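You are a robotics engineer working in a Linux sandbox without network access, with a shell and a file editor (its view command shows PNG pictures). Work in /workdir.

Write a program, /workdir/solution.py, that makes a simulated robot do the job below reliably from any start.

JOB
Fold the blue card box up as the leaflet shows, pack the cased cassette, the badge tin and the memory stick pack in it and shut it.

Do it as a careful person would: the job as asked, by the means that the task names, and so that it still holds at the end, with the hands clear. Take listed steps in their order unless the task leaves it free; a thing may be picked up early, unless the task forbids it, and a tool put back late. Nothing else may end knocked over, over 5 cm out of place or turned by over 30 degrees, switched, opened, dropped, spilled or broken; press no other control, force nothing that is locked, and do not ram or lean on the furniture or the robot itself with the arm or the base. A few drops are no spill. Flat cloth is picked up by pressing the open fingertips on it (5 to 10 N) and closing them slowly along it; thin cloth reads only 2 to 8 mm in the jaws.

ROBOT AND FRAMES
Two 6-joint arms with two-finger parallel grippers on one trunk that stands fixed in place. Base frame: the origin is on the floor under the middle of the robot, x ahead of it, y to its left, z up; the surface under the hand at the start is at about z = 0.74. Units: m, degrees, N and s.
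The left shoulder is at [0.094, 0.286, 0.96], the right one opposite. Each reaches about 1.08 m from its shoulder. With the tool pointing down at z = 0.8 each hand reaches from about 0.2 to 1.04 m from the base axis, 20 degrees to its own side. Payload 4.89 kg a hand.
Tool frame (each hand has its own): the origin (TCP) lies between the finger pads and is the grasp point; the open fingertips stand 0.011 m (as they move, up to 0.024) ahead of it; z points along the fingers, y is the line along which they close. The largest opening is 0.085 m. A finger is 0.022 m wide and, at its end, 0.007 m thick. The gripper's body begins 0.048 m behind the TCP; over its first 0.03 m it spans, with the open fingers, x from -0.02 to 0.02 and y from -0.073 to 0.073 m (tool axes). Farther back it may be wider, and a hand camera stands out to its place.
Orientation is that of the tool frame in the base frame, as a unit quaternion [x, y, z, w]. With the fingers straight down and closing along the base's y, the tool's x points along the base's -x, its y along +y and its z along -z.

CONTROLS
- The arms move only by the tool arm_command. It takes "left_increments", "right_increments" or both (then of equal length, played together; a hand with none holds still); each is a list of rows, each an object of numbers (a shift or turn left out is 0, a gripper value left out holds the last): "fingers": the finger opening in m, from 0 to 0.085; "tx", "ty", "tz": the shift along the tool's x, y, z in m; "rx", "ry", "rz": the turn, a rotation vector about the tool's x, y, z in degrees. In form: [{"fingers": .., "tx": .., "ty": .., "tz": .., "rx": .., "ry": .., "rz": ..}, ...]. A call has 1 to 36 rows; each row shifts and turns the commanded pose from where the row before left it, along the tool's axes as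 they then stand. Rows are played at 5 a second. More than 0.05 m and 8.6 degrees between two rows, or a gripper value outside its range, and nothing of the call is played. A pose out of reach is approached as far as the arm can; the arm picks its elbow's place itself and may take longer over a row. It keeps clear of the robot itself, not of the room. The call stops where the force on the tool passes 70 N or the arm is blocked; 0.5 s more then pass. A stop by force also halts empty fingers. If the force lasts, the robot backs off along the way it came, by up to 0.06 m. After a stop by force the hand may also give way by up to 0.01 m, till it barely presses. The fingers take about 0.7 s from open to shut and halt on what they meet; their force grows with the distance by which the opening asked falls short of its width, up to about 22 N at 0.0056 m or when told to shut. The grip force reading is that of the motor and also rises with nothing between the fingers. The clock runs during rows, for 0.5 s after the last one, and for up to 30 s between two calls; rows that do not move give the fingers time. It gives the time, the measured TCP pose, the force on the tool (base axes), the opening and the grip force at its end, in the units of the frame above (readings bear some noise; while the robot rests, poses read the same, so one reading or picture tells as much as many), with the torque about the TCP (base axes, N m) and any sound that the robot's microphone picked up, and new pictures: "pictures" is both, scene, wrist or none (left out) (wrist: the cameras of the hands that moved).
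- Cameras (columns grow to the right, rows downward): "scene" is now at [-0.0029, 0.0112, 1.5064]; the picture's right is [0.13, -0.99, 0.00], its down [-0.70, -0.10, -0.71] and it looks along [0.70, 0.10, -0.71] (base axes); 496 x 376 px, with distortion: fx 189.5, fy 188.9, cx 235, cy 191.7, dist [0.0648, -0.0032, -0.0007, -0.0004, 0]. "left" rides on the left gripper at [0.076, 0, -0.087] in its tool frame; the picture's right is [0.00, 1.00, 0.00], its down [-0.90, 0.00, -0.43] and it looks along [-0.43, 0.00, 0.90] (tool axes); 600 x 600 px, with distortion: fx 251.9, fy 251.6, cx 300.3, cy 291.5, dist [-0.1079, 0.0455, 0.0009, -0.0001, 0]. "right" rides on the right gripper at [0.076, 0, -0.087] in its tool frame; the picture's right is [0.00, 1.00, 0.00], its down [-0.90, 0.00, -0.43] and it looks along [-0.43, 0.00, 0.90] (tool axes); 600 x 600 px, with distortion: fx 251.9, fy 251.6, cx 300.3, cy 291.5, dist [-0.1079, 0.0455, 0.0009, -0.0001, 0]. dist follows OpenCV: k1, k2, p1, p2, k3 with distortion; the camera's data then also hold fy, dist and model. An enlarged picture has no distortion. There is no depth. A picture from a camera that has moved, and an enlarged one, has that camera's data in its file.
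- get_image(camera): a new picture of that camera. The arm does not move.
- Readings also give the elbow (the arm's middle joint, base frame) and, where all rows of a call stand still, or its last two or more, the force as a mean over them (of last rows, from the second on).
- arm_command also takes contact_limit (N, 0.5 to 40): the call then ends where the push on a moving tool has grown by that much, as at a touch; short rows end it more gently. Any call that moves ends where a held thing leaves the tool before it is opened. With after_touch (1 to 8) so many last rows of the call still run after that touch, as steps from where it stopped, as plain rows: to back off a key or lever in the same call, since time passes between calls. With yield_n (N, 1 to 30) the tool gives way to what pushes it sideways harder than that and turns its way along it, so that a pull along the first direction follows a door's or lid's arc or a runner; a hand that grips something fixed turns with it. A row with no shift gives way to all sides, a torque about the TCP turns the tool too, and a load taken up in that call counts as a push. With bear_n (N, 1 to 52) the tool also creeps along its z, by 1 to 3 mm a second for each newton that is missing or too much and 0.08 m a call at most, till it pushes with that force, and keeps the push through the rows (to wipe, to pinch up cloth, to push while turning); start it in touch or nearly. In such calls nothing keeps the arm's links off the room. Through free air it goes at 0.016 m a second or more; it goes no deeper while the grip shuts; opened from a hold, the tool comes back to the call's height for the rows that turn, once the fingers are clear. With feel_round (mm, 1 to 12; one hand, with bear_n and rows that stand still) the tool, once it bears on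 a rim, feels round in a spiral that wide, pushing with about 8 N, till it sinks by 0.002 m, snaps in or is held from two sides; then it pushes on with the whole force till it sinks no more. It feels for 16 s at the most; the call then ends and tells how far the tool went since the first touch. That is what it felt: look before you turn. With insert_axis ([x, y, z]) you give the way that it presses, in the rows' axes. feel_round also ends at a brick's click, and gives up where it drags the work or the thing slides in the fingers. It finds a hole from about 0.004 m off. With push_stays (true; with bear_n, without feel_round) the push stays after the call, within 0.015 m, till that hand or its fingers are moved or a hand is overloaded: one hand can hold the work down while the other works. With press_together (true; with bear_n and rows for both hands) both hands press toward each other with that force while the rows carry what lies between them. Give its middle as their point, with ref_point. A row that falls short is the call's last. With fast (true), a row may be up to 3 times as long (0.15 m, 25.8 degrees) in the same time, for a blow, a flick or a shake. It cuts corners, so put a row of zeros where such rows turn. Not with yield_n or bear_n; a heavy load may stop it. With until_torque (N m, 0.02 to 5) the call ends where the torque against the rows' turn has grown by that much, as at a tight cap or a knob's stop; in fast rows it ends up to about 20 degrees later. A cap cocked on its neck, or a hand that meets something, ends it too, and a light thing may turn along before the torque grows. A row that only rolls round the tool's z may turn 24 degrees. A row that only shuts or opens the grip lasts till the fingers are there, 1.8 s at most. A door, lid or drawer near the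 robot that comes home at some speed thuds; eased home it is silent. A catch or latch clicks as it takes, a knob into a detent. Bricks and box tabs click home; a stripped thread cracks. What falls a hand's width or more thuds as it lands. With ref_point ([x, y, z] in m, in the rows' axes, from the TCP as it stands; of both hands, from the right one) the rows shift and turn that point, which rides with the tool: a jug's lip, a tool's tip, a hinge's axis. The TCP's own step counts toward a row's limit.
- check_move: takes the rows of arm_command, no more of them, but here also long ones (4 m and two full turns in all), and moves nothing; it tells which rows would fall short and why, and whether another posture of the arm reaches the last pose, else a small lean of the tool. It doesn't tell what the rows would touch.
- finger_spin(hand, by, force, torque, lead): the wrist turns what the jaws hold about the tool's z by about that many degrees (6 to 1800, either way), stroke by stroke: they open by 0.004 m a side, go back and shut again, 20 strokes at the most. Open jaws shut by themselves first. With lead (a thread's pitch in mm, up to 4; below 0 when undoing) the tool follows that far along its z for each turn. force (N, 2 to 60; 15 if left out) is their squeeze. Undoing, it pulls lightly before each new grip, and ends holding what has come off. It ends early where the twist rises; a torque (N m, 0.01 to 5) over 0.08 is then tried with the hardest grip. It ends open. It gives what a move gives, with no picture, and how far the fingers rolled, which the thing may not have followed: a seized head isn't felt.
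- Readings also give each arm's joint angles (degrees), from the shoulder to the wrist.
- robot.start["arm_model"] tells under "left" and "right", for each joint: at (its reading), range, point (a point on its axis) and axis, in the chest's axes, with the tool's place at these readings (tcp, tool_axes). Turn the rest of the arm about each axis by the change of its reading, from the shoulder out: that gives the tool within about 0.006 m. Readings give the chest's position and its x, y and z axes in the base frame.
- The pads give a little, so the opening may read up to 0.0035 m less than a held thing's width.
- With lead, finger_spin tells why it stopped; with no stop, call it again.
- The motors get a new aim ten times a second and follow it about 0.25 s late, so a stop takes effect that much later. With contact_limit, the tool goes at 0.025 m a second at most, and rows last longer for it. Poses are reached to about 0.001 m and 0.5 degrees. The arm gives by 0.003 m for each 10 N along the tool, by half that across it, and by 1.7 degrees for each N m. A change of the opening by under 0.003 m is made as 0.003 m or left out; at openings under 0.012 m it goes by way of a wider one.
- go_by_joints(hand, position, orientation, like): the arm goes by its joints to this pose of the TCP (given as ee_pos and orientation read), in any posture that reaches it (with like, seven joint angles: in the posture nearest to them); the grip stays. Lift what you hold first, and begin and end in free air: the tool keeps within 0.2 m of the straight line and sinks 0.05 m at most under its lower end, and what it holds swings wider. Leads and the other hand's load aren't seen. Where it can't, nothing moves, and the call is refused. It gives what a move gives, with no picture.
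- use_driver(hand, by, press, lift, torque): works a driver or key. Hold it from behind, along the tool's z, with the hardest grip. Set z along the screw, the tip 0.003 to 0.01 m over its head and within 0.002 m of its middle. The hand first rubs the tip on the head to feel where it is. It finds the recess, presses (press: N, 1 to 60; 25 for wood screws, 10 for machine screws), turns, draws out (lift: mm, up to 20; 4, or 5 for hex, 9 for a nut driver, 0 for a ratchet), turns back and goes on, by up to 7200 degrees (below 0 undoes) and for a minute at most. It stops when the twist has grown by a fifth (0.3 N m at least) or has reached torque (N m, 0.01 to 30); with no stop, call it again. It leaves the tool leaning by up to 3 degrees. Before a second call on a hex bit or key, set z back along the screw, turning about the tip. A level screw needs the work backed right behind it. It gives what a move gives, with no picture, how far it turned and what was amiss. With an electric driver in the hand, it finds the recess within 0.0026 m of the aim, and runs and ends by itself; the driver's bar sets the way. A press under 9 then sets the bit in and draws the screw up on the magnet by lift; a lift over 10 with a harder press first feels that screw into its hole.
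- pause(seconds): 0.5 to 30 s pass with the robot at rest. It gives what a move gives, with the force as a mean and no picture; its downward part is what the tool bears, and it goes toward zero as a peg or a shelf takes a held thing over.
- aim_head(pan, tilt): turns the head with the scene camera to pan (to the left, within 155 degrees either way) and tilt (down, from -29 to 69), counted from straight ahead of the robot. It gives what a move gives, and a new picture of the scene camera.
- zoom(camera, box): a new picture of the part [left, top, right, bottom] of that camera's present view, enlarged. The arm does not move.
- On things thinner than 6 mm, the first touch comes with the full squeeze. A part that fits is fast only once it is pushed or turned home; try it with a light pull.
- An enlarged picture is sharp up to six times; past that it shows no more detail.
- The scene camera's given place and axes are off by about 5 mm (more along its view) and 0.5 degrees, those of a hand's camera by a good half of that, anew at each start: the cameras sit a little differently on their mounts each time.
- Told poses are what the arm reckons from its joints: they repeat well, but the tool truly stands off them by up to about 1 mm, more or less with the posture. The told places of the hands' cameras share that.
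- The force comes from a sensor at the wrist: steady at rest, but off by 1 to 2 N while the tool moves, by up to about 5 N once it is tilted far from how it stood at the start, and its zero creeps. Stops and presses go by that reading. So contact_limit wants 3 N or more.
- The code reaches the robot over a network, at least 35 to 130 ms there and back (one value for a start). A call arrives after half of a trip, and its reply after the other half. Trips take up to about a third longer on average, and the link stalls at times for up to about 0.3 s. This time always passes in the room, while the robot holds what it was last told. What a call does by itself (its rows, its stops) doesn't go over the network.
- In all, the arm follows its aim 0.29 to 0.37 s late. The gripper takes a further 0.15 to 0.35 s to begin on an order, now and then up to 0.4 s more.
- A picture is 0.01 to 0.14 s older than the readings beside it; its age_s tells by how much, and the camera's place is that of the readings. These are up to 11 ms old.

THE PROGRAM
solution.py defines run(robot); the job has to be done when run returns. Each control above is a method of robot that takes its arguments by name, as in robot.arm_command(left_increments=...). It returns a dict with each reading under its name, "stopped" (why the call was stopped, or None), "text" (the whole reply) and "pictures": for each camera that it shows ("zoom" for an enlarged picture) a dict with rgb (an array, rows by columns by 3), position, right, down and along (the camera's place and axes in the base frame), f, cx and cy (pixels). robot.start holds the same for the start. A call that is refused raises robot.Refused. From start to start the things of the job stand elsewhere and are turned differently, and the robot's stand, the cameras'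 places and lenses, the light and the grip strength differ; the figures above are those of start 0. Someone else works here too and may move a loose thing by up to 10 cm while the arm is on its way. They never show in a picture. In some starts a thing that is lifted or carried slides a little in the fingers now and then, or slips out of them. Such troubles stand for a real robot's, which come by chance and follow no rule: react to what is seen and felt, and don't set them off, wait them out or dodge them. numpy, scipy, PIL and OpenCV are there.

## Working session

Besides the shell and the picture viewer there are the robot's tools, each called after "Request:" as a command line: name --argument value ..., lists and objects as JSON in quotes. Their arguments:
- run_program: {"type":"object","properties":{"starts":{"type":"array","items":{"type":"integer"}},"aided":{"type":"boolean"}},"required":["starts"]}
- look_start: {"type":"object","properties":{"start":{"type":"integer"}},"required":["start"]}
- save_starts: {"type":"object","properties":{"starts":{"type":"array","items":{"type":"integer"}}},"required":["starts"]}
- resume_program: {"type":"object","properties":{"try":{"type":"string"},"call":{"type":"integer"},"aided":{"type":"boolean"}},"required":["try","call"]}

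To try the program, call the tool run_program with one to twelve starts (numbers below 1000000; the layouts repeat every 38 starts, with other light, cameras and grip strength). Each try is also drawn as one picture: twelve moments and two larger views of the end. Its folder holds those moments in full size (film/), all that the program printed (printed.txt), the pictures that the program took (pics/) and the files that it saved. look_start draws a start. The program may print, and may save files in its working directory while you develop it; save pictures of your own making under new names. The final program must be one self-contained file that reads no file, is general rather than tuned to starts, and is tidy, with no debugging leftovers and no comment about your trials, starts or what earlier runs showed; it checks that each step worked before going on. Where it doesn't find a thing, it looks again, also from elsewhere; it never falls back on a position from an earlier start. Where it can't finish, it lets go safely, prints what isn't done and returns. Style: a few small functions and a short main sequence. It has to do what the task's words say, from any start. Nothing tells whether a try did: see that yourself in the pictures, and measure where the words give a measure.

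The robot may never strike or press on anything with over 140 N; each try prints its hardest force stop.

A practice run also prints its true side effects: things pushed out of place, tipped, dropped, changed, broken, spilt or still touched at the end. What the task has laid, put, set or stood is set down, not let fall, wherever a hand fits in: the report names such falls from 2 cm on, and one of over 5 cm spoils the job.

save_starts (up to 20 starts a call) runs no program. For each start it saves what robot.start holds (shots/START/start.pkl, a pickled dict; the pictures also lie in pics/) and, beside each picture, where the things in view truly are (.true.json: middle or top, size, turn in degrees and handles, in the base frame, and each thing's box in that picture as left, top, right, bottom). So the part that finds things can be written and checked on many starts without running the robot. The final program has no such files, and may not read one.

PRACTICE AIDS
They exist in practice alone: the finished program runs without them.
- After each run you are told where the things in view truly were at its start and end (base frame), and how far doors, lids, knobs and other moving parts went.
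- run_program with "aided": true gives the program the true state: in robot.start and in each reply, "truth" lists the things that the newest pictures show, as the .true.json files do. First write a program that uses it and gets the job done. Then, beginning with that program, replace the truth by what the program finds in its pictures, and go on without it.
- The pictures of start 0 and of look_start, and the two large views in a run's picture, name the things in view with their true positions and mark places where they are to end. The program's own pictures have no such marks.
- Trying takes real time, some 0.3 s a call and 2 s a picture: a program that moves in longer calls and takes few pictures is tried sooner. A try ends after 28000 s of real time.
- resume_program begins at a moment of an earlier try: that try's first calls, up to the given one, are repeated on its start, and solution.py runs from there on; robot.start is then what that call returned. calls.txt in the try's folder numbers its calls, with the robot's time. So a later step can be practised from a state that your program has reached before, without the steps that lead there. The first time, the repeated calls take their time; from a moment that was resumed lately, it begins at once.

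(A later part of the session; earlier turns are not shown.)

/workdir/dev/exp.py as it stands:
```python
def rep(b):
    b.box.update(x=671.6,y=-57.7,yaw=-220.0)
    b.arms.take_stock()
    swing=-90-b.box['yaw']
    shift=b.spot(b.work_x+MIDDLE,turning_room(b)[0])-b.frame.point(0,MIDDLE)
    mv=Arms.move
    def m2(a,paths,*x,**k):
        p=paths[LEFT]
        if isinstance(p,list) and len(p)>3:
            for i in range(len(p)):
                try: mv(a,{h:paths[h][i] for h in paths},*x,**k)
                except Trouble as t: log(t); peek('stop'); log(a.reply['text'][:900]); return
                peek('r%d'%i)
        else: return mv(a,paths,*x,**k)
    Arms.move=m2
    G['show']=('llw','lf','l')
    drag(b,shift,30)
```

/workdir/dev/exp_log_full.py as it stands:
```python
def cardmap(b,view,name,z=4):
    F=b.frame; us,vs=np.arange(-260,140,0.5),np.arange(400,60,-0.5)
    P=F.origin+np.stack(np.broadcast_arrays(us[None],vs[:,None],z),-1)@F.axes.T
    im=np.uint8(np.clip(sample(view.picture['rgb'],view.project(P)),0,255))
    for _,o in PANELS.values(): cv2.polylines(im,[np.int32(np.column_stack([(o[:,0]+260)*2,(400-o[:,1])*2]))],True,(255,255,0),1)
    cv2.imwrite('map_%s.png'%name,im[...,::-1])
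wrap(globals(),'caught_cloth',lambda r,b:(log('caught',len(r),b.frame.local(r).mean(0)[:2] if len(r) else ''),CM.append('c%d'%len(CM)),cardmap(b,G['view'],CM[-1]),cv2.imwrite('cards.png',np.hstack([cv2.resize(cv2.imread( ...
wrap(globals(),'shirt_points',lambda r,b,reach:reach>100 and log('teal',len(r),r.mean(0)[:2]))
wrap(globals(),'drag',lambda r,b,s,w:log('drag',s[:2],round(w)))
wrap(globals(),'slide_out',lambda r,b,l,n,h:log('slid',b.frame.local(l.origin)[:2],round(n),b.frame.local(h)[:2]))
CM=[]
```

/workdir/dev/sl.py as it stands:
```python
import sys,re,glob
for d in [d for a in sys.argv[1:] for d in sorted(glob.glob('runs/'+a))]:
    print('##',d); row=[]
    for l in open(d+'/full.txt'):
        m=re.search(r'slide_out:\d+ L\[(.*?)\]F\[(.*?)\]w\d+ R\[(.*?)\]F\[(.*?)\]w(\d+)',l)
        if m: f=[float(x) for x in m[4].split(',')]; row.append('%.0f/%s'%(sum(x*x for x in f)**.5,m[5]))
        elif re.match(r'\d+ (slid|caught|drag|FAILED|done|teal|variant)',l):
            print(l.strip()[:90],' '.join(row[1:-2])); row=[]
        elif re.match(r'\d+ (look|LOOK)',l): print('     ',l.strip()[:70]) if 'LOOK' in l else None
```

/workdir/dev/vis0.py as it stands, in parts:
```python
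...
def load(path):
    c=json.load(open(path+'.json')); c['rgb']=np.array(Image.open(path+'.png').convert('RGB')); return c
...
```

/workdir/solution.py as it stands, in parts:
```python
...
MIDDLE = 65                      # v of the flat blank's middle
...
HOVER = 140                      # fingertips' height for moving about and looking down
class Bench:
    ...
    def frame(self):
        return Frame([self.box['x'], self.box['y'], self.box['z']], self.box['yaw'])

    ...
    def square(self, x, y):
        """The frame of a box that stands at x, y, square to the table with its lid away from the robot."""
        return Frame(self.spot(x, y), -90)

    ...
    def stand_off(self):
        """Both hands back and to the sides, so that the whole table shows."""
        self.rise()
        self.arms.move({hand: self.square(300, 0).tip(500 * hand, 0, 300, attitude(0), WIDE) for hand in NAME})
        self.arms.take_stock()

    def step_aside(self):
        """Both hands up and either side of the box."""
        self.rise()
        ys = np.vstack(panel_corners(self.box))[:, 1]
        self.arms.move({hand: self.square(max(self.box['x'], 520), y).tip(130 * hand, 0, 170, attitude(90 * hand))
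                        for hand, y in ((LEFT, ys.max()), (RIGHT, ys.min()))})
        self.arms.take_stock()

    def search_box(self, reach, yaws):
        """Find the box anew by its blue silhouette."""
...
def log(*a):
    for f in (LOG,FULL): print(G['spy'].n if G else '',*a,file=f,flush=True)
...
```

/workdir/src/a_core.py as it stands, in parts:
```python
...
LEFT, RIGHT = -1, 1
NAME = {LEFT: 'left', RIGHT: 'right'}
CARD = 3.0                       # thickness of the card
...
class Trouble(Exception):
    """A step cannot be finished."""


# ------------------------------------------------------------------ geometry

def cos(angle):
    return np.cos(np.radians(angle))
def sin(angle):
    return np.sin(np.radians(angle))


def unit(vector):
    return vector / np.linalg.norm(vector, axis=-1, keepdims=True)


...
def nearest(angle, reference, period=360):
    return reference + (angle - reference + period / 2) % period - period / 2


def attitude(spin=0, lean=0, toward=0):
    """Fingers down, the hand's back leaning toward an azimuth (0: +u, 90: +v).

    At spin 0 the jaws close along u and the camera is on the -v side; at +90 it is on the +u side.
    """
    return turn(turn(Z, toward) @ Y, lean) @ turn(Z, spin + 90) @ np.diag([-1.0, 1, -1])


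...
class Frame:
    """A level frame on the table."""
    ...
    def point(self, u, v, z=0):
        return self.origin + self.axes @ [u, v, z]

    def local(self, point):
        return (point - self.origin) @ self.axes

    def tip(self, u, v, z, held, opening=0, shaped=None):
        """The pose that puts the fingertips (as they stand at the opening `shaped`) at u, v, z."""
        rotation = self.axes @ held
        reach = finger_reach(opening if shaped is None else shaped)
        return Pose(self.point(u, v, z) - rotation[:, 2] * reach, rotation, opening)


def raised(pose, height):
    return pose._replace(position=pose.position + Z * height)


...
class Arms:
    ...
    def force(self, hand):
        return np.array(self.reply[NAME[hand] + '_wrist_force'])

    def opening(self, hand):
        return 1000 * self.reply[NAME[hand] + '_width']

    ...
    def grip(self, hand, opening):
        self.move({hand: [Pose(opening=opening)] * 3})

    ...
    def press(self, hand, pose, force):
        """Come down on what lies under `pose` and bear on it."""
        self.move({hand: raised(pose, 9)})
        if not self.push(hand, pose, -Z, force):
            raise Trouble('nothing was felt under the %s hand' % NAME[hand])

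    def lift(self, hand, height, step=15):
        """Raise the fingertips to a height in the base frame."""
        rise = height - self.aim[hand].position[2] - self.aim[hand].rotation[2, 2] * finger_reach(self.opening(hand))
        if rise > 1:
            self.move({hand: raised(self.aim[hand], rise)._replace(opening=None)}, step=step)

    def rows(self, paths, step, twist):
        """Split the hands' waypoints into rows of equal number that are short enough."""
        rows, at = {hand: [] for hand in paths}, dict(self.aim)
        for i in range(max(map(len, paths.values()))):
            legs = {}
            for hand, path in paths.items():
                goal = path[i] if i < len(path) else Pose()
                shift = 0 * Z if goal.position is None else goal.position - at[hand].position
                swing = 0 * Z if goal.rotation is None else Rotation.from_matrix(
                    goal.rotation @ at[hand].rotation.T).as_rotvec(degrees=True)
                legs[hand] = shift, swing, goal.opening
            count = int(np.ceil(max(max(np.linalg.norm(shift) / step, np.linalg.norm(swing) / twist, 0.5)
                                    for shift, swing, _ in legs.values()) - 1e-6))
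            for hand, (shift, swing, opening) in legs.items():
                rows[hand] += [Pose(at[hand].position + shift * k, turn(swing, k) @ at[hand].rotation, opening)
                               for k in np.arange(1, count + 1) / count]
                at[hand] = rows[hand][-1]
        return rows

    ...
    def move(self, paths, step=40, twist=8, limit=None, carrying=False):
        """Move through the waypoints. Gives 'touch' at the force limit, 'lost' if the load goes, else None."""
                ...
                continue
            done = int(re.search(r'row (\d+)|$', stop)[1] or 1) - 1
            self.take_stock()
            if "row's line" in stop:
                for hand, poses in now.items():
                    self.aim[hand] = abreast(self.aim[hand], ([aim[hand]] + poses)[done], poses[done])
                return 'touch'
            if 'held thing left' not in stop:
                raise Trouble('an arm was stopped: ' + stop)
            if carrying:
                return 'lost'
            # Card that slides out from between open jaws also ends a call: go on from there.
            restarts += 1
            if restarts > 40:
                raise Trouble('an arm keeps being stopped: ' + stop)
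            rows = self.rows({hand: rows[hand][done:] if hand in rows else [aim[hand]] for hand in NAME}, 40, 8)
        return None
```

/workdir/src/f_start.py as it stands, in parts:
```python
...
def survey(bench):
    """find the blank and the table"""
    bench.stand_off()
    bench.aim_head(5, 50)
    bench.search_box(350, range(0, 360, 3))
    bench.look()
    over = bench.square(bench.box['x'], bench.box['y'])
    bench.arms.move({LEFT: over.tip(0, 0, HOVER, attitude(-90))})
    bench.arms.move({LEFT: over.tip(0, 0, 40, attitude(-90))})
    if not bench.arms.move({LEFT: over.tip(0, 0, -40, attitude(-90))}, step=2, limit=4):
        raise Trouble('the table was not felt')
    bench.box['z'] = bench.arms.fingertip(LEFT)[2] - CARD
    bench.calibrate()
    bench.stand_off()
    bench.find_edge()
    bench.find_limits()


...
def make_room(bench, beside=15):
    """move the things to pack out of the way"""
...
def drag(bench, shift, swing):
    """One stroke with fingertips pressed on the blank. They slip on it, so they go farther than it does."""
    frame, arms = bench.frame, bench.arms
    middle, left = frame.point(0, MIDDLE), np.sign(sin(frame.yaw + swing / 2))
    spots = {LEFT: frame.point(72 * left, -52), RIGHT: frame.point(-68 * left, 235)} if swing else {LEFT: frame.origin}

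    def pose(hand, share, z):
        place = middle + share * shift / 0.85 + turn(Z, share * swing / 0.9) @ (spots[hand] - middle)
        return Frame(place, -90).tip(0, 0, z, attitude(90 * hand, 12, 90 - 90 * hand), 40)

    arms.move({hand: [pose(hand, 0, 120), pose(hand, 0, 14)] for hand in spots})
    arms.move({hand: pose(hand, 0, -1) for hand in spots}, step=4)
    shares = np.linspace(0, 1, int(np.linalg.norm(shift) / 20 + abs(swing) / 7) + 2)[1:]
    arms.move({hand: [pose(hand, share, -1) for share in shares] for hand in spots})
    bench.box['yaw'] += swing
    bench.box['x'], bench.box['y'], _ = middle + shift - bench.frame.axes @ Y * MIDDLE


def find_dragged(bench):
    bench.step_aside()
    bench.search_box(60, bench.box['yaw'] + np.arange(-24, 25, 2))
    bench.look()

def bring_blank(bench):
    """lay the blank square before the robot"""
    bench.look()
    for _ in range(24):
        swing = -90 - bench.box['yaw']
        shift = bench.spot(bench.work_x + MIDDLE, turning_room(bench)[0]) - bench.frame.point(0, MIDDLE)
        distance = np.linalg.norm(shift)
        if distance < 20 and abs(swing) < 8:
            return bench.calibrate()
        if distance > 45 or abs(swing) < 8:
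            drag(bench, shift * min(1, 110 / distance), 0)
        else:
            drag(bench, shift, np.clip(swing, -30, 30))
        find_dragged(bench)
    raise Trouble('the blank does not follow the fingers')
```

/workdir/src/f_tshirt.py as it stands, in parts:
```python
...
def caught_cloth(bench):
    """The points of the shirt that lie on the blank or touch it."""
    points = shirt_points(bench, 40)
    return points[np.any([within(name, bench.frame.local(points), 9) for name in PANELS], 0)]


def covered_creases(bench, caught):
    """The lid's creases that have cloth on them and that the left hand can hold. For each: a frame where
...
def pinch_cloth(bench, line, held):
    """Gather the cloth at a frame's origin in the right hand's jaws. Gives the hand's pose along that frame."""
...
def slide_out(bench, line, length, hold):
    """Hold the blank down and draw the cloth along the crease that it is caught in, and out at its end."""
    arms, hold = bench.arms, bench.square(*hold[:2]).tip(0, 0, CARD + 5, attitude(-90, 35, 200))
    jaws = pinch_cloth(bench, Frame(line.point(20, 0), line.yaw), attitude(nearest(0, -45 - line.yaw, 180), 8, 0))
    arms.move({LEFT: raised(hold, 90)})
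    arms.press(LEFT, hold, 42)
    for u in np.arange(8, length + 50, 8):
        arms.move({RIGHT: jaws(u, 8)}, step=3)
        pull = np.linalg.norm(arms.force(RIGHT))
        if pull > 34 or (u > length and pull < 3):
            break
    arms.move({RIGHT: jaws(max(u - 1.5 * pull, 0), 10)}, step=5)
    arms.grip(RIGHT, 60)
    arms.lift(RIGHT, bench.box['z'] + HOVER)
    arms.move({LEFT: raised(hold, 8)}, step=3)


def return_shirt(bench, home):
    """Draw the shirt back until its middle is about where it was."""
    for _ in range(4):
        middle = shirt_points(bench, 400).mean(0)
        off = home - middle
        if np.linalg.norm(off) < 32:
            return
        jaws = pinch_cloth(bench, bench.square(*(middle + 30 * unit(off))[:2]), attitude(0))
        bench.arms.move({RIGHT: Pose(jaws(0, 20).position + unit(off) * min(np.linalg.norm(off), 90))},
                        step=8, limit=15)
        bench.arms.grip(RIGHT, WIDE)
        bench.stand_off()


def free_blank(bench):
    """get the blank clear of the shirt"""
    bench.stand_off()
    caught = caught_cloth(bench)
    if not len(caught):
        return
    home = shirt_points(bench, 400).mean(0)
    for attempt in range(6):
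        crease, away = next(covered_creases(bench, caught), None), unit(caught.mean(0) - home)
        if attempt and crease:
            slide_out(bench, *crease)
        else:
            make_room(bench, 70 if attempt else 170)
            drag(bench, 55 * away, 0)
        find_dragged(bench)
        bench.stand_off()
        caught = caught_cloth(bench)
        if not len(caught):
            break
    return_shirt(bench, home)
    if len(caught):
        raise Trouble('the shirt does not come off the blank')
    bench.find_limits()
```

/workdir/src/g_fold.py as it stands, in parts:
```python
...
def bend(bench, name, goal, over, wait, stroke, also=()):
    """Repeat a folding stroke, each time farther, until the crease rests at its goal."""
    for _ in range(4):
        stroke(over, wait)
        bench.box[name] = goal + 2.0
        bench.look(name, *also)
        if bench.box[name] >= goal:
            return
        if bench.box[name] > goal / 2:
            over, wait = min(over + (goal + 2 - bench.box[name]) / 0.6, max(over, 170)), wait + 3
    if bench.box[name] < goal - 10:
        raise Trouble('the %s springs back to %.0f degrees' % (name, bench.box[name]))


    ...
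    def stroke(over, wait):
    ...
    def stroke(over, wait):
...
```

```bash
cd /workdir; cat > dev/sub.py <<'EOF'
def sub(p,*pairs):
    s=open(p).read()
    for a,b in pairs:
        assert a in s,(p,a)
        s=s.replace(a,b)
    open(p,'w').write(s)
EOF
python3 - <<'EOF'
import sys; sys.path.insert(0,'dev')
from sub import sub
sub('src/a_core.py',
('''    """A step cannot be finished."""
''','''    """A step cannot be finished."""


class Stopped(Trouble):
    """A hand met too much force, or did not meet what it should."""
'''),
("raise Trouble('nothing was felt","raise Stopped('nothing was felt"),
("raise Trouble('an arm was stopped","raise Stopped('an arm was stopped"),
('''    def rows(self, paths, step, twist):''','''    def attempt(self, action, *arguments):
        """Carry out an action whose result is looked at next. If it is stopped, loosen both grips."""
        try:
            action(*arguments)
        except Stopped as reason:
            print('Looking again, because %s.' % reason)
            for hand in NAME:
                self.grip(hand, self.opening(hand) + 30)

    def rows(self, paths, step, twist):'''))
sub('src/g_fold.py',("        stroke(over, wait)\n        bench.box","        bench.arms.attempt(stroke, over, wait)\n        bench.box"))
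sub('src/f_start.py',
("np.sign(sin(frame.yaw + swing / 2))","sin(frame.yaw + swing / 2) ** 3"),
('''    arms.move({hand: [pose(hand, share, -1) for share in shares] for hand in spots})
    bench.box['yaw'] += swing
    bench.box['x'], bench.box['y'], _ = middle + shift - bench.frame.axes @ Y * MIDDLE


def find_dragged(bench):
    bench.step_aside()
    bench.search_box(60, bench.box['yaw'] + np.arange(-24, 25, 2))
''','''    bench.box['yaw'] += swing / 2
    bench.box['x'], bench.box['y'], _ = middle + 0.7 * shift - bench.frame.axes @ Y * MIDDLE
    arms.move({hand: [pose(hand, share, -1) for share in shares] for hand in spots})


def shove(bench, action, *arguments):
    """Do something that moves the blank, and find it again."""
    bench.arms.attempt(action, bench, *arguments)
    bench.step_aside()
    bench.search_box(90, bench.box['yaw'] + np.arange(-24, 25, 2))
'''),
("drag(bench, shift * min","shove(bench, drag, shift * min"),
('''drag(bench, shift, np.clip(swing, -30, 30))
        find_dragged(bench)
''','''shove(bench, drag, shift, np.clip(swing, -30, 30))
'''))
s=open('src/f_tshirt.py').read()
a=s.index("    arms.move({LEFT: raised(hold, 90)})"); b=s.index("def return_shirt")
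s=s[:a]+'''    arms.move({LEFT: raised(hold, 90)})
    arms.press(LEFT, hold, 46)
    for u in np.arange(8, length + 110, 8):
        arms.move({RIGHT: jaws(u, 8)}, step=3)
        pull = np.linalg.norm(arms.force(RIGHT))
        if pull > 41 or arms.opening(RIGHT) < 0.8 or (u > length and pull < 3):
            break
    arms.move({RIGHT: jaws(max(u - 1.5 * pull, 0), 10)}, step=5)
    arms.grip(RIGHT, 60)
    arms.lift(RIGHT, bench.box['z'] + HOVER)
    arms.move({LEFT: raised(hold, 8)}, step=3)


'''+s[b:]
a=s.index("    for attempt in range(6):"); b=s.index("        bench.stand_off()\n        caught = caught_cloth(bench)\n        if not len(caught):\n            break")
s=s[:a]+'''    away = unit(caught.mean(0) - home)
    goal = bench.frame.origin + 60 * away
    make_room(bench, 170)
    for _ in range(16):
        crease, off = next(covered_creases(bench, caught), None), goal - bench.frame.origin
        if np.linalg.norm(off) > 40:
            shove(bench, drag, unit(off) * min(np.linalg.norm(off), 70), 0)
        elif crease:
            shove(bench, slide_out, *crease)
        else:
            shove(bench, drag, off + 45 * away, 0)
'''+s[b:]
open('src/f_tshirt.py','w').write(s)
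EOF
sed -i 's/if np.linalg.norm(off) > 40:/if np.linalg.norm(off) > 40:/' src/f_tshirt.py
sed -i "s/re.match(r'\\\\d+ (slid|caught|drag|FAILED|done|teal|variant)',l)/re.match(r'\\\\d+ (slid|caught|drag |FAILED|done|teal|variant|  STOP.*force)',l)/" dev/sl.py; grep -n "re.match" dev/sl.py
cp dev/exp_log_full.py dev/exp.py; sed -i "s/for n in CM\[-5:\]/for n in CM[-16:]/; s/(400,340)/(240,204)/" dev/exp.py
cat >> dev/exp.py <<'EOF'
def slide_out_B(bench, line, length, hold):
    arms, hold = bench.arms, bench.square(*hold[:2]).tip(0, 0, CARD + 5, attitude(-90, 35, 200))
    jaws = pinch_cloth(bench, Frame(line.point(20, 0), line.yaw), attitude(nearest(0, -45 - line.yaw, 180), 8, 0))
    arms.move({LEFT: raised(hold, 90)})
    arms.press(LEFT, hold, 46)
    u=w=0; out=[]; side=np.sign(line.axes[:,1]@(line.origin-bench.frame.point(0,190)))
    for _ in range(40):
        pull = np.linalg.norm(arms.force(RIGHT))
        if arms.opening(RIGHT) < 0.8 or (u > length and pull < 3) or u>length+130 or w>6: break
        if pull>33:
            w+=1; p=jaws(u-6,8); o=line.axes[:,1]*side
            arms.move({RIGHT:[p._replace(position=p.position+d) for d in (30*o,30*Z,-30*o)]+[jaws(u,8)]},step=6)
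        else:
            u+=8; arms.move({RIGHT: jaws(u, 8)}, step=3)
        out.append('%s%.0f/%.0f'%('w' if pull>33 else '',np.linalg.norm(arms.force(RIGHT)),arms.opening(RIGHT)))
    log('slid B',bench.frame.local(line.origin)[:2],round(length),*out)
    arms.move({RIGHT: jaws(max(u - 1.5 * pull, 0), 10)}, step=5)
    arms.grip(RIGHT, 60)
    arms.lift(RIGHT, bench.box['z'] + HOVER)
    arms.move({LEFT: raised(hold, 8)}, step=3)
_A=slide_out
def slide_out(b,*a): return (slide_out_B if round(b.robot.start['pictures']['scene']['f'],1) in FB else _A)(b,*a)
EOF
python3 - >> dev/exp.py <<'EOF'
import pickle,glob,json
fs=[round(pickle.load(open('/workdir/shots/%d/start.pkl'%s,'rb'))['pictures']['scene']['f'],1) for s in (85,89,48)]
print('FB=%r'%fs)
EOF
tail -1 dev/exp.py; python3 -c "
import pickle
print([round(pickle.load(open('/workdir/shots/%d/start.pkl'%s,'rb'))['pictures']['scene']['f'],1) for s in (47,51,10)])"; EXP=1 python3 dev/mk.py survey:free_blank; sed -i 's/^def make_room(b): pass/def make_room_(b): pass/; s/^TODO=.*/TODO=["survey","free_blank"]/' solution.py; tail -3 solution.py
```

```text
7:        elif re.match(r'\d+ (slid|caught|drag |FAILED|done|teal|variant|  STOP.*force)',l):
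9:        elif re.match(r'\d+ (look|LOOK)',l): print('     ',l.strip()[:70]) if 'LOOK' in l else None
FB=[189.2, 255.3, 198.0]
[205.2, 239.1, 254.8]
FB=[189.2, 255.3, 198.0]

def make_room_(b): pass
```

Request:
run_program --starts '[47,85,51,89,48,10]' --aided true

```text
start 47: the program ran to its end; ended at 821 s after 410 calls; force stops 0; side effects: none; picture: runs/098_start47/film.png
truly, at the start (base frame, m): blue card box middle [0.646, -0.172, 0.742], turned 162.0 degrees; cased cassette middle [0.687, 0.114, 0.775], turned -18.0 degrees; blue card box inside top [0.645, -0.174, 0.744], turned 162.0 degrees; badge tin middle [0.476, 0.132, 0.749], turned -93.0 degrees; memory stick pack middle [0.803, 0.103, 0.748], turned 52.0 degrees; cover nut middle [0.654, 0.39, 0.855], turned -90.0 degrees; head cover middle [0.654, 0.39, 0.827], turned -90.0 degrees; tape echo mix knob middle [0.6, 0.306, 0.778], turned to 135.0 degrees (shut 0.0, open 270.0); tape echo repeat knob middle [0.6, 0.348, 0.778], turned to 135.0 degrees (shut 0.0, open 270.0); tape echo middle [0.689, 0.39, 0.8], turned -90.0 degrees; tape echo time knob middle [0.6, 0.39, 0.778], turned to 135.0 degrees (shut 0.0, open 270.0); blue card box left lid wing middle [0.687, -0.393, 0.743], turned to -0.0 degrees (shut 90.0, open 0.0); teal t-shirt middle [0.674, -0.508, 0.767], its own corners (two of the hem, then the upper outer ends) [[0.62, -0.531, 0.746], [0.646, -0.484, 0.742], [0.684, -0.541, 0.741], [0.672, -0.361, 0.748]], the middle of its top edge [0.715, -0.47, 0.742], 20% lying open; blue card box lid middle [0.585, -0.356, 0.743], turned to -0.0 degrees (shut 90.0, open 0.0); blue card box left back ear middle [0.727, -0.303, 0.743], turned to -0.0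 degrees (shut 90.0, open 0.0); blue card box back wall middle [0.614, -0.266, 0.743], turned to 0.1 degrees (shut 90.0, open 0.0)
truly, at the end (base frame, m): blue card box middle [0.611, -0.076, 0.741], turned 145.0 degrees; cased cassette middle [0.491, 0.416, 0.775], turned 0.0 degrees; blue card box inside top [0.61, -0.077, 0.743], turned 145.0 degrees; badge tin middle [0.489, 0.536, 0.749], turned -91.0 degrees; memory stick pack middle [0.487, 0.277, 0.748], turned 0.0 degrees; blue card box lid flap middle [0.449, -0.308, 0.742], turned to 0.7 degrees (shut 90.0, open 0.0); cover nut middle [0.654, 0.39, 0.855], turned -90.0 degrees; tape echo time knob middle [0.6, 0.39, 0.778], turned to 135.0 degrees (shut 0.0, open 270.0); cracked pinch roller middle [0.59, 0.58, 0.747], turned -90.0 degrees; head cover middle [0.654, 0.39, 0.827], turned -90.0 degrees; tape echo repeat knob middle [0.6, 0.348, 0.778], turned to 135.0 degrees (shut 0.0, open 270.0); tape echo mix knob middle [0.6, 0.306, 0.778], turned to 135.0 degrees (shut 0.0, open 270.0)
truly, parts that move: tape echo mix knob turns from 0 (shut) to 270 (open) degrees: 135 at the start, 135 to 135 on the way, 135 at the end; tape echo repeat knob turns from 0 (shut) to 270 (open) degrees: 135 at the start, 135 to 135 on the way, 135 at the end; tape echo time knob turns from 0 (shut) to 270 (open) degrees: 135 at the start, 135 to 135 on the way, 135 at the end; blue card box left lid wing turns from 90 (shut) to 0 (open) degrees: -0 at the start, -6.7 to 1.4 on the way, -0 at the end; blue card box lid turns from 90 (shut) to 0 (open) degrees: -0 at the start, -4 to 3.4 on the way, -0 at the end; blue card box left back ear turns from 90 (shut) to 0 (open) degrees: -0 at the start, -0 to 0.7 on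 the way, 0.4 at the end; blue card box back wall turns from 90 (shut) to 0 (open) degrees: 0.1 at the start, -3 to 2 on the way, 0 at the end; blue card box right lid wing turns from 90 (shut) to 0 (open) degrees: -0 at the start, -0 to 1.5 on the way, 0.9 at the end

start 85: the program ran to its end; ended at 402 s after 203 calls; force stops 0; side effects: merch tee was pushed out of place; picture: runs/098_start85/film.png
truly, at the start (base frame, m): blue card box middle [0.646, -0.173, 0.742], turned 162.0 degrees; cased cassette middle [0.687, 0.114, 0.775], turned -18.0 degrees; blue card box inside top [0.645, -0.174, 0.744], turned 162.0 degrees; badge tin middle [0.476, 0.132, 0.749], turned -93.0 degrees; memory stick pack middle [0.803, 0.102, 0.748], turned 52.0 degrees; cover nut middle [0.654, 0.39, 0.855], turned -90.0 degrees; head cover middle [0.654, 0.39, 0.827], turned -90.0 degrees; blue card box left lid wing middle [0.687, -0.393, 0.743], turned to -0.0 degrees (shut 90.0, open 0.0); teal t-shirt middle [0.674, -0.508, 0.767], its own corners (two of the hem, then the upper outer ends) [[0.62, -0.531, 0.746], [0.645, -0.484, 0.742], [0.684, -0.542, 0.741], [0.672, -0.362, 0.748]], the middle of its top edge [0.714, -0.47, 0.742], 20% lying open; tape echo mix knob middle [0.6, 0.306, 0.778], turned to 135.0 degrees (shut 0.0, open 270.0); blue card box left back ear middle [0.727, -0.304, 0.743], turned to -0.0 degrees (shut 90.0, open 0.0); tape echo repeat knob middle [0.6, 0.348, 0.778], turned to 135.0 degrees (shut 0.0, open 270.0); blue card box lid middle [0.585, -0.356, 0.743], turned to -0.0 degrees (shut 90.0, open 0.0); tape echo middle [0.689, 0.39, 0.8], turned -90.0 degrees; tape echo time knob middle [0.6, 0.39, 0.778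], turned to 135.0 degrees (shut 0.0, open 270.0); blue card box back wall middle [0.614, -0.267, 0.743], turned to 0.1 degrees (shut 90.0, open 0.0)
truly, at the end (base frame, m): blue card box middle [0.455, -0.435, 0.742], turned 172.0 degrees; cased cassette middle [0.49, 0.415, 0.775], turned 0.0 degrees; blue card box inside top [0.455, -0.437, 0.744], turned 172.0 degrees; badge tin middle [0.49, 0.325, 0.749], turned -93.0 degrees; memory stick pack middle [0.491, 0.235, 0.748], turned 0.0 degrees; blue card box right back ear middle [0.323, -0.515, 0.739], turned to 0.1 degrees (shut 90.0, open 0.0); blue card box right side middle [0.337, -0.417, 0.739], turned to 0.6 degrees (shut 90.0, open 0.0); blue card box right lid wing middle [0.318, -0.613, 0.745], turned to 0.7 degrees (shut 90.0, open 0.0); blue card box back wall middle [0.44, -0.533, 0.743], turned to 1.8 degrees (shut 90.0, open 0.0); blue card box lid middle [0.426, -0.626, 0.748], turned to 2.0 degrees (shut 90.0, open 0.0); blue card box right front ear middle [0.352, -0.317, 0.74], turned to 0.4 degrees (shut 90.0, open 0.0); blue card box lid flap middle [0.413, -0.714, 0.754], turned to 0.9 degrees (shut 90.0, open 0.0); blue card box front wall middle [0.47, -0.337, 0.743], turned to 0.5 degrees (shut 90.0, open 0.0); blue card box wall top middle [0.473, -0.311, 0.743], turned to 0.1 degrees (shut 90.0, open 0.0); blue card box left back ear middle [0.558, -0.55, 0.746], turned to 0.4 degrees (shut 90.0, open 0.0); blue card box left lid wing middle [0.534, -0.645, 0.751], turned to 0.7 degrees (shut 90.0, open 0.0)
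truly, parts that move: blue card box left lid wing turns from 90 (shut) to 0 (open) degrees: -0 at the start, -3 to 1.5 on the way, 0.7 at the end; tape echo mix knob turns from 0 (shut) to 270 (open) degrees: 135 at the start, 135 to 135 on the way, 135 at the end; blue card box left back ear turns from 90 (shut) to 0 (open) degrees: -0 at the start, -0 to 0.6 on the way, 0.4 at the end; tape echo repeat knob turns from 0 (shut) to 270 (open) degrees: 135 at the start, 135 to 135 on the way, 135 at the end; blue card box lid turns from 90 (shut) to 0 (open) degrees: -0 at the start, -1.1 to 2.6 on the way, 2 at the end; tape echo time knob turns from 0 (shut) to 270 (open) degrees: 135 at the start, 135 to 135 on the way, 135 at the end; blue card box back wall turns from 90 (shut) to 0 (open) degrees: 0.1 at the start, -1 to 2.5 on the way, 1.8 at the end; blue card box right lid wing turns from 90 (shut) to 0 (open) degrees: -0 at the start, -0 to 3.6 on the way, 0.7 at the end
FAILED in free_blank Trouble('the box is not to be seen in the shape that it should have')

start 51: the program ran to its end; ended at 780 s after 390 calls; force stops 0; side effects: none; picture: runs/098_start51/film.png
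truly, at the start (base frame, m): blue card box middle [0.71, -0.218, 0.742], turned 168.0 degrees; cased cassette middle [0.746, 0.009, 0.775], turned 5.0 degrees; blue card box inside top [0.71, -0.22, 0.743], turned 168.0 degrees; badge tin middle [0.646, 0.147, 0.749], turned -53.0 degrees; memory stick pack middle [0.881, 0.025, 0.748], turned -119.0 degrees; blue card box back wall middle [0.69, -0.315, 0.742], turned to 0.4 degrees (shut 90.0, open 0.0); blue card box right back ear middle [0.574, -0.291, 0.742], turned to -0.0 degrees (shut 90.0, open 0.0); cover nut middle [0.704, 0.34, 0.855], turned -90.0 degrees; blue card box lid middle [0.671, -0.408, 0.743], turned to 0.3 degrees (shut 90.0, open 0.0); blue card box right side middle [0.593, -0.194, 0.742], turned to -0.0 degrees (shut 90.0, open 0.0); blue card box right lid wing middle [0.563, -0.388, 0.743], turned to -0.0 degrees (shut 90.0, open 0.0); tape echo mix knob middle [0.65, 0.256, 0.778], turned to 135.0 degrees (shut 0.0, open 270.0); head cover middle [0.704, 0.34, 0.827], turned -90.0 degrees; tape echo repeat knob middle [0.65, 0.298, 0.778], turned to 135.0 degrees (shut 0.0, open 270.0); blue card box left back ear middle [0.806, -0.339, 0.742], turned to -0.0 degrees (shut 90.0, open 0.0); tape echo time knob middle [0.65, 0.34, 0.778], turned to 135.0 degrees (shut 0.0, open 270.0)
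truly, at the end (base frame, m): blue card box middle [0.685, -0.159, 0.741], turned -165.0 degrees; cased cassette middle [0.538, 0.38, 0.775], turned 0.0 degrees; blue card box inside top [0.685, -0.161, 0.743], turned -165.0 degrees; badge tin middle [0.54, 0.29, 0.749], turned -53.0 degrees; memory stick pack middle [0.542, 0.199, 0.748], turned 180.0 degrees
truly, parts that move: blue card box back wall turns from 90 (shut) to 0 (open) degrees: 0.4 at the start, -0.5 to 1.8 on the way, 0 at the end; blue card box right back ear turns from 90 (shut) to 0 (open) degrees: -0 at the start, -0 to 0.6 on the way, 0.5 at the end; blue card box lid turns from 90 (shut) to 0 (open) degrees: 0.3 at the start, -1.1 to 1.8 on the way, -0 at the end; blue card box right side turns from 90 (shut) to 0 (open) degrees: -0 at the start, -0 to 2 on the way, 0.8 at the end; blue card box right lid wing turns from 90 (shut) to 0 (open) degrees: -0 at the start, -0 to 2.6 on the way, 1.1 at the end; tape echo mix knob turns from 0 (shut) to 270 (open) degrees: 135 at the start, 135 to 135 on the way, 135 at the end; tape echo repeat knob turns from 0 (shut) to 270 (open) degrees: 135 at the start, 135 to 135 on the way, 135 at the end; blue card box left back ear turns from 90 (shut) to 0 (open) degrees: -0 at the start, -0 to 0.7 on the way, 0.6 at the end
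FAILED in free_blank Trouble('the shirt does not come off the blank')

start 89: the program ran to its end; ended at 546 s after 267 calls; force stops 0; side effects: merch tee was pushed out of place; picture: runs/098_start89/film.png
truly, at the start (base frame, m): blue card box middle [0.71, -0.218, 0.742], turned 168.0 degrees; cased cassette middle [0.746, 0.009, 0.775], turned 5.0 degrees; blue card box inside top [0.71, -0.22, 0.743], turned 168.0 degrees; badge tin middle [0.646, 0.147, 0.749], turned -53.0 degrees; memory stick pack middle [0.881, 0.025, 0.748], turned -119.0 degrees; cover nut middle [0.704, 0.34, 0.855], turned -90.0 degrees; head cover middle [0.704, 0.34, 0.827], turned -90.0 degrees; tape echo middle [0.739, 0.34, 0.8], turned -90.0 degrees; tape echo repeat knob middle [0.65, 0.298, 0.778], turned to 135.0 degrees (shut 0.0, open 270.0); tape echo mix knob middle [0.65, 0.256, 0.778], turned to 135.0 degrees (shut 0.0, open 270.0); tape echo time knob middle [0.65, 0.34, 0.778], turned to 135.0 degrees (shut 0.0, open 270.0); blue card box lid middle [0.671, -0.407, 0.743], turned to 0.3 degrees (shut 90.0, open 0.0); blue card box right lid wing middle [0.564, -0.388, 0.743], turned to -0.0 degrees (shut 90.0, open 0.0); blue card box back wall middle [0.69, -0.315, 0.742], turned to 0.4 degrees (shut 90.0, open 0.0); blue card box right back ear middle [0.574, -0.29, 0.742], turned to -0.0 degrees (shut 90.0, open 0.0); blue card box lid flap middle [0.653, -0.495, 0.745], turned to -0.1 degrees (shut 90.0, open 0.0)
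truly, at the end (base frame, m): blue card box middle [0.738, -0.29, 0.755], turned -147.0 degrees; cased cassette middle [0.539, 0.381, 0.775], turned 0.0 degrees; blue card box inside top [0.739, -0.292, 0.757], turned -147.0 degrees; badge tin middle [0.539, 0.289, 0.749], turned -53.0 degrees; memory stick pack middle [0.543, 0.198, 0.748], turned -180.0 degrees
truly, parts that move: tape echo repeat knob turns from 0 (shut) to 270 (open) degrees: 135 at the start, 135 to 135 on the way, 135 at the end; tape echo mix knob turns from 0 (shut) to 270 (open) degrees: 135 at the start, 135 to 135 on the way, 135 at the end; tape echo time knob turns from 0 (shut) to 270 (open) degrees: 135 at the start, 135 to 135 on the way, 135 at the end; blue card box lid turns from 90 (shut) to 0 (open) degrees: 0.3 at the start, -1.9 to 5.1 on the way, 2.2 at the end; blue card box right lid wing turns from 90 (shut) to 0 (open) degrees: -0 at the start, -1.8 to 61.1 on the way, 28.8 at the end; blue card box back wall turns from 90 (shut) to 0 (open) degrees: 0.4 at the start, -2.3 to 1.8 on the way, -2.3 at the end; blue card box right back ear turns from 90 (shut) to 0 (open) degrees: -0 at the start, -0.3 to 1.4 on the way, 0.4 at the end; blue card box lid flap turns from 90 (shut) to 0 (open) degrees: -0.1 at the start, -1.6 to 5.1 on the way, -0.8 at the end
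FAILED in free_blank Trouble('the box is not to be seen in the shape that it should have')

start 48: the program ran to its end; ended at 600 s after 288 calls; force stops 0; side effects: none; picture: runs/098_start48/film.png
truly, at the start (base frame, m): blue card box middle [0.644, -0.154, 0.742], turned -171.0 degrees; cased cassette middle [0.753, 0.02, 0.775], turned -26.0 degrees; blue card box inside top [0.644, -0.156, 0.743], turned -171.0 degrees; badge tin middle [0.546, 0.116, 0.749], turned -11.0 degrees; memory stick pack middle [0.674, 0.127, 0.748], turned -12.0 degrees; cover nut middle [0.654, 0.34, 0.855], turned -90.0 degrees; blue card box right lid wing middle [0.566, -0.365, 0.743], turned to -0.0 degrees (shut 90.0, open 0.0); blue card box lid middle [0.673, -0.345, 0.743], turned to 0.8 degrees (shut 90.0, open 0.0); tape echo mix knob middle [0.6, 0.256, 0.778], turned to 135.0 degrees (shut 0.0, open 270.0); head cover middle [0.654, 0.34, 0.827], turned -90.0 degrees; blue card box back wall middle [0.659, -0.252, 0.742], turned to 0.3 degrees (shut 90.0, open 0.0); blue card box right back ear middle [0.541, -0.27, 0.742], turned to 0.0 degrees (shut 90.0, open 0.0); tape echo repeat knob middle [0.6, 0.298, 0.778], turned to 135.0 degrees (shut 0.0, open 270.0); blue card box lid flap middle [0.687, -0.434, 0.745], turned to -0.0 degrees (shut 90.0, open 0.0); tape echo time knob middle [0.6, 0.34, 0.778], turned to 135.0 degrees (shut 0.0, open 270.0); blue card box left lid wing middle [0.781, -0.331, 0.743], turned to -0.0 degrees (shut 90.0, open 0.0)
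truly, at the end (base frame, m): blue card box middle [0.621, -0.053, 0.742], turned -171.0 degrees; cased cassette middle [0.488, 0.425, 0.775], turned 0.0 degrees; blue card box inside top [0.621, -0.055, 0.743], turned -171.0 degrees; badge tin middle [0.489, 0.337, 0.749], turned -11.0 degrees; memory stick pack middle [0.489, 0.248, 0.748], turned 0.0 degrees; cracked pinch roller middle [0.59, 0.53, 0.747], turned -90.0 degrees; cover nut middle [0.654, 0.34, 0.855], turned -90.0 degrees; tape echo time knob middle [0.6, 0.34, 0.778], turned to 135.0 degrees (shut 0.0, open 270.0); head cover middle [0.654, 0.34, 0.827], turned -90.0 degrees
truly, parts that move: blue card box right lid wing turns from 90 (shut) to 0 (open) degrees: -0 at the start, -0 to 1 on the way, 0.8 at the end; blue card box lid turns from 90 (shut) to 0 (open) degrees: 0.8 at the start, -0.1 to 0.8 on the way, 0 at the end; tape echo mix knob turns from 0 (shut) to 270 (open) degrees: 135 at the start, 135 to 135 on the way, 135 at the end; blue card box back wall turns from 90 (shut) to 0 (open) degrees: 0.3 at the start, -0.6 to 0.4 on the way, -0 at the end; blue card box right back ear turns from 90 (shut) to 0 (open) degrees: 0 at the start, 0 to 0.6 on the way, 0.5 at the end; tape echo repeat knob turns from 0 (shut) to 270 (open) degrees: 135 at the start, 135 to 135 on the way, 135 at the end; blue card box lid flap turns from 90 (shut) to 0 (open) degrees: -0 at the start, -0.1 to 4.5 on the way, 0.3 at the end; tape echo time knob turns from 0 (shut) to 270 (open) degrees: 135 at the start, 135 to 135 on the way, 135 at the end

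start 10: the program ran to its end; ended at 566 s after 290 calls; force stops 0; side effects: none; picture: runs/098_start10/film.png
truly, at the start (base frame, m): blue card box middle [0.644, -0.154, 0.742], turned -171.0 degrees; cased cassette middle [0.753, 0.019, 0.775], turned -26.0 degrees; blue card box inside top [0.644, -0.156, 0.743], turned -171.0 degrees; badge tin middle [0.546, 0.116, 0.749], turned -11.0 degrees; memory stick pack middle [0.674, 0.127, 0.748], turned -12.0 degrees; cover nut middle [0.654, 0.34, 0.855], turned -90.0 degrees; head cover middle [0.654, 0.34, 0.827], turned -90.0 degrees; tape echo mix knob middle [0.6, 0.256, 0.778], turned to 135.0 degrees (shut 0.0, open 270.0); tape echo repeat knob middle [0.6, 0.298, 0.778], turned to 135.0 degrees (shut 0.0, open 270.0); blue card box back wall middle [0.659, -0.252, 0.742], turned to 0.3 degrees (shut 90.0, open 0.0); tape echo time knob middle [0.6, 0.34, 0.778], turned to 135.0 degrees (shut 0.0, open 270.0); blue card box lid middle [0.673, -0.345, 0.743], turned to 0.8 degrees (shut 90.0, open 0.0); blue card box right back ear middle [0.541, -0.27, 0.742], turned to 0.0 degrees (shut 90.0, open 0.0); blue card box right lid wing middle [0.566, -0.365, 0.743], turned to -0.0 degrees (shut 90.0, open 0.0); tape echo middle [0.689, 0.34, 0.8], turned -90.0 degrees; blue card box left back ear middle [0.776, -0.234, 0.742], turned to 0.0 degrees (shut 90.0, open 0.0)
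truly, at the end (base frame, m): blue card box middle [0.629, -0.1, 0.741], turned -165.0 degrees; cased cassette middle [0.49, 0.427, 0.775], turned 0.0 degrees; blue card box inside top [0.629, -0.102, 0.743], turned -165.0 degrees; badge tin middle [0.49, 0.334, 0.749], turned -11.0 degrees; memory stick pack middle [0.489, 0.245, 0.748], turned 0.0 degrees; cracked pinch roller middle [0.59, 0.53, 0.747], turned -90.0 degrees; cover nut middle [0.654, 0.34, 0.855], turned -90.0 degrees; tape echo time knob middle [0.6, 0.34, 0.778], turned to 135.0 degrees (shut 0.0, open 270.0); head cover middle [0.654, 0.34, 0.827], turned -90.0 degrees
truly, parts that move: tape echo mix knob turns from 0 (shut) to 270 (open) degrees: 135 at the start, 135 to 135 on the way, 135 at the end; tape echo repeat knob turns from 0 (shut) to 270 (open) degrees: 135 at the start, 135 to 135 on the way, 135 at the end; blue card box back wall turns from 90 (shut) to 0 (open) degrees: 0.3 at the start, -0.2 to 0.5 on the way, 0.3 at the end; tape echo time knob turns from 0 (shut) to 270 (open) degrees: 135 at the start, 135 to 135 on the way, 135 at the end; blue card box lid turns from 90 (shut) to 0 (open) degrees: 0.8 at the start, 0 to 0.8 on the way, 0.4 at the end; blue card box right back ear turns from 90 (shut) to 0 (open) degrees: 0 at the start, 0 to 0.6 on the way, 0.5 at the end; blue card box right lid wing turns from 90 (shut) to 0 (open) degrees: -0 at the start, -0 to 1.3 on the way, 1.1 at the end; blue card box left back ear turns from 90 (shut) to 0 (open) degrees: 0 at the start, 0 to 0.6 on the way, 0.5 at the end
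FAILED in free_blank Trouble('the shirt does not come off the blank')
```

```bash
cd /workdir; ls src dev; wc -l src/*; cat dev/final.sh dev/all.sh dev/mk.py
```

```text
dev:
all.sh
ds.py
e1.py
e10.py
e11.py
e12.py
e13.py
e14.py
e15.py
e16.py
e17.py
e18.py
e19.py
e2.py
e3.py
e4.py
e5.py
e6.py
e7.py
e8.py
e9.py
exp.py
exp_base.py
exp_fast.py
exp_free.py
exp_log.py
exp_log_full.py
exp_shirt.py
f1.py
f2.py
f3.py
f4.py
f5.py
fc.sh
final.sh
fl.py
hooks.py
ik.py
l.sh
lay.py
lg.sh
lg2.sh
lib0.py
mk.py
mk.sh
mont.py
off.py
pl.sh
sh.py
sl.py
sub.py
t1.py
t10.py
t11.py
t12.py
t13.py
t14.py
t15.py
t16.py
t2.py
t3.py
t4.py
t5.py
t6.py
t7.py
t8.py
t9.py
tops.py
vis0.py
x.sh
x1.py
x2.py

src:
a_core.py
b_model.py
c_vision.py
d_bench.py
e_things.py
f_start.py
f_tshirt.py
g_fold.py
h_front.py
i_lid.py
j_pack.py
z_main.py
  235 src/a_core.py
   96 src/b_model.py
  235 src/c_vision.py
  193 src/d_bench.py
   96 src/e_things.py
   91 src/f_start.py
  109 src/f_tshirt.py
  131 src/g_fold.py
  134 src/h_front.py
  146 src/i_lid.py
   51 src/j_pack.py
   31 src/z_main.py
 1548 total
#!/bin/bash
cd /workdir; cat src/[a-z]_*.py > solution.py; python3 -m py_compile solution.py && wc -l solution.py; python3 -m pyflakes solution.py 2>/dev/null
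#!/bin/bash
cd /workdir; python3 dev/mk.py $(sed -n '/^STEPS/,/)/p' src/z_main.py | tr -d '\n ' | sed 's/STEPS=(//; s/)//')
import sys,glob,pickle,base64
# mk.py step1,step2,... [runno]   (with runno: resume before step1)
ALL='survey free_blank make_room bring_blank fold_sides fold_ears crease_inner_wall fold_front fold_back fold_lid_flaps pack_things shut_lid'.split()
a=sys.argv[1]
if ':' in a:
    i,j=a.split(':'); todo=ALL[ALL.index(i) if i else 0:ALL.index(j)+1 if j else None]
    if j and j!=ALL[-1]: nxt=ALL[ALL.index(j)+1]; todo=todo+[nxt+'?']
else: todo=a.split(',')
src=''.join(open(f).read() for f in sorted(glob.glob('/workdir/src/[a-y]_*.py')))
n,st=0,''
if len(sys.argv)>2:
    r,_,s=sys.argv[2].partition('_'); d=glob.glob('/workdir/runs/%03d_start%s'%(int(r),s or '*'))[0]
    n,S=pickle.load(open(d+'/state_%s.pkl'%(sys.argv[3] if len(sys.argv)>3 else todo[0]),'rb')); st=base64.b64encode(pickle.dumps(S)).decode(); print('resume',d.split('/')[-1],'call',n)
extra=''
if todo[-1].endswith('?'):
    todo[-1]=todo[-1][:-1]; extra='\ndef %s(b): pass\n'%todo[-1]
import os
ex=open('/workdir/dev/exp.py').read() if os.environ.get('EXP') else ''
open('/workdir/solution.py','w').write(src+'\nCALL0=%d\nSTATE=%r\nTODO=%r\n'%(n,st,todo)+open('/workdir/dev/hooks.py').read()+ex+extra)
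```

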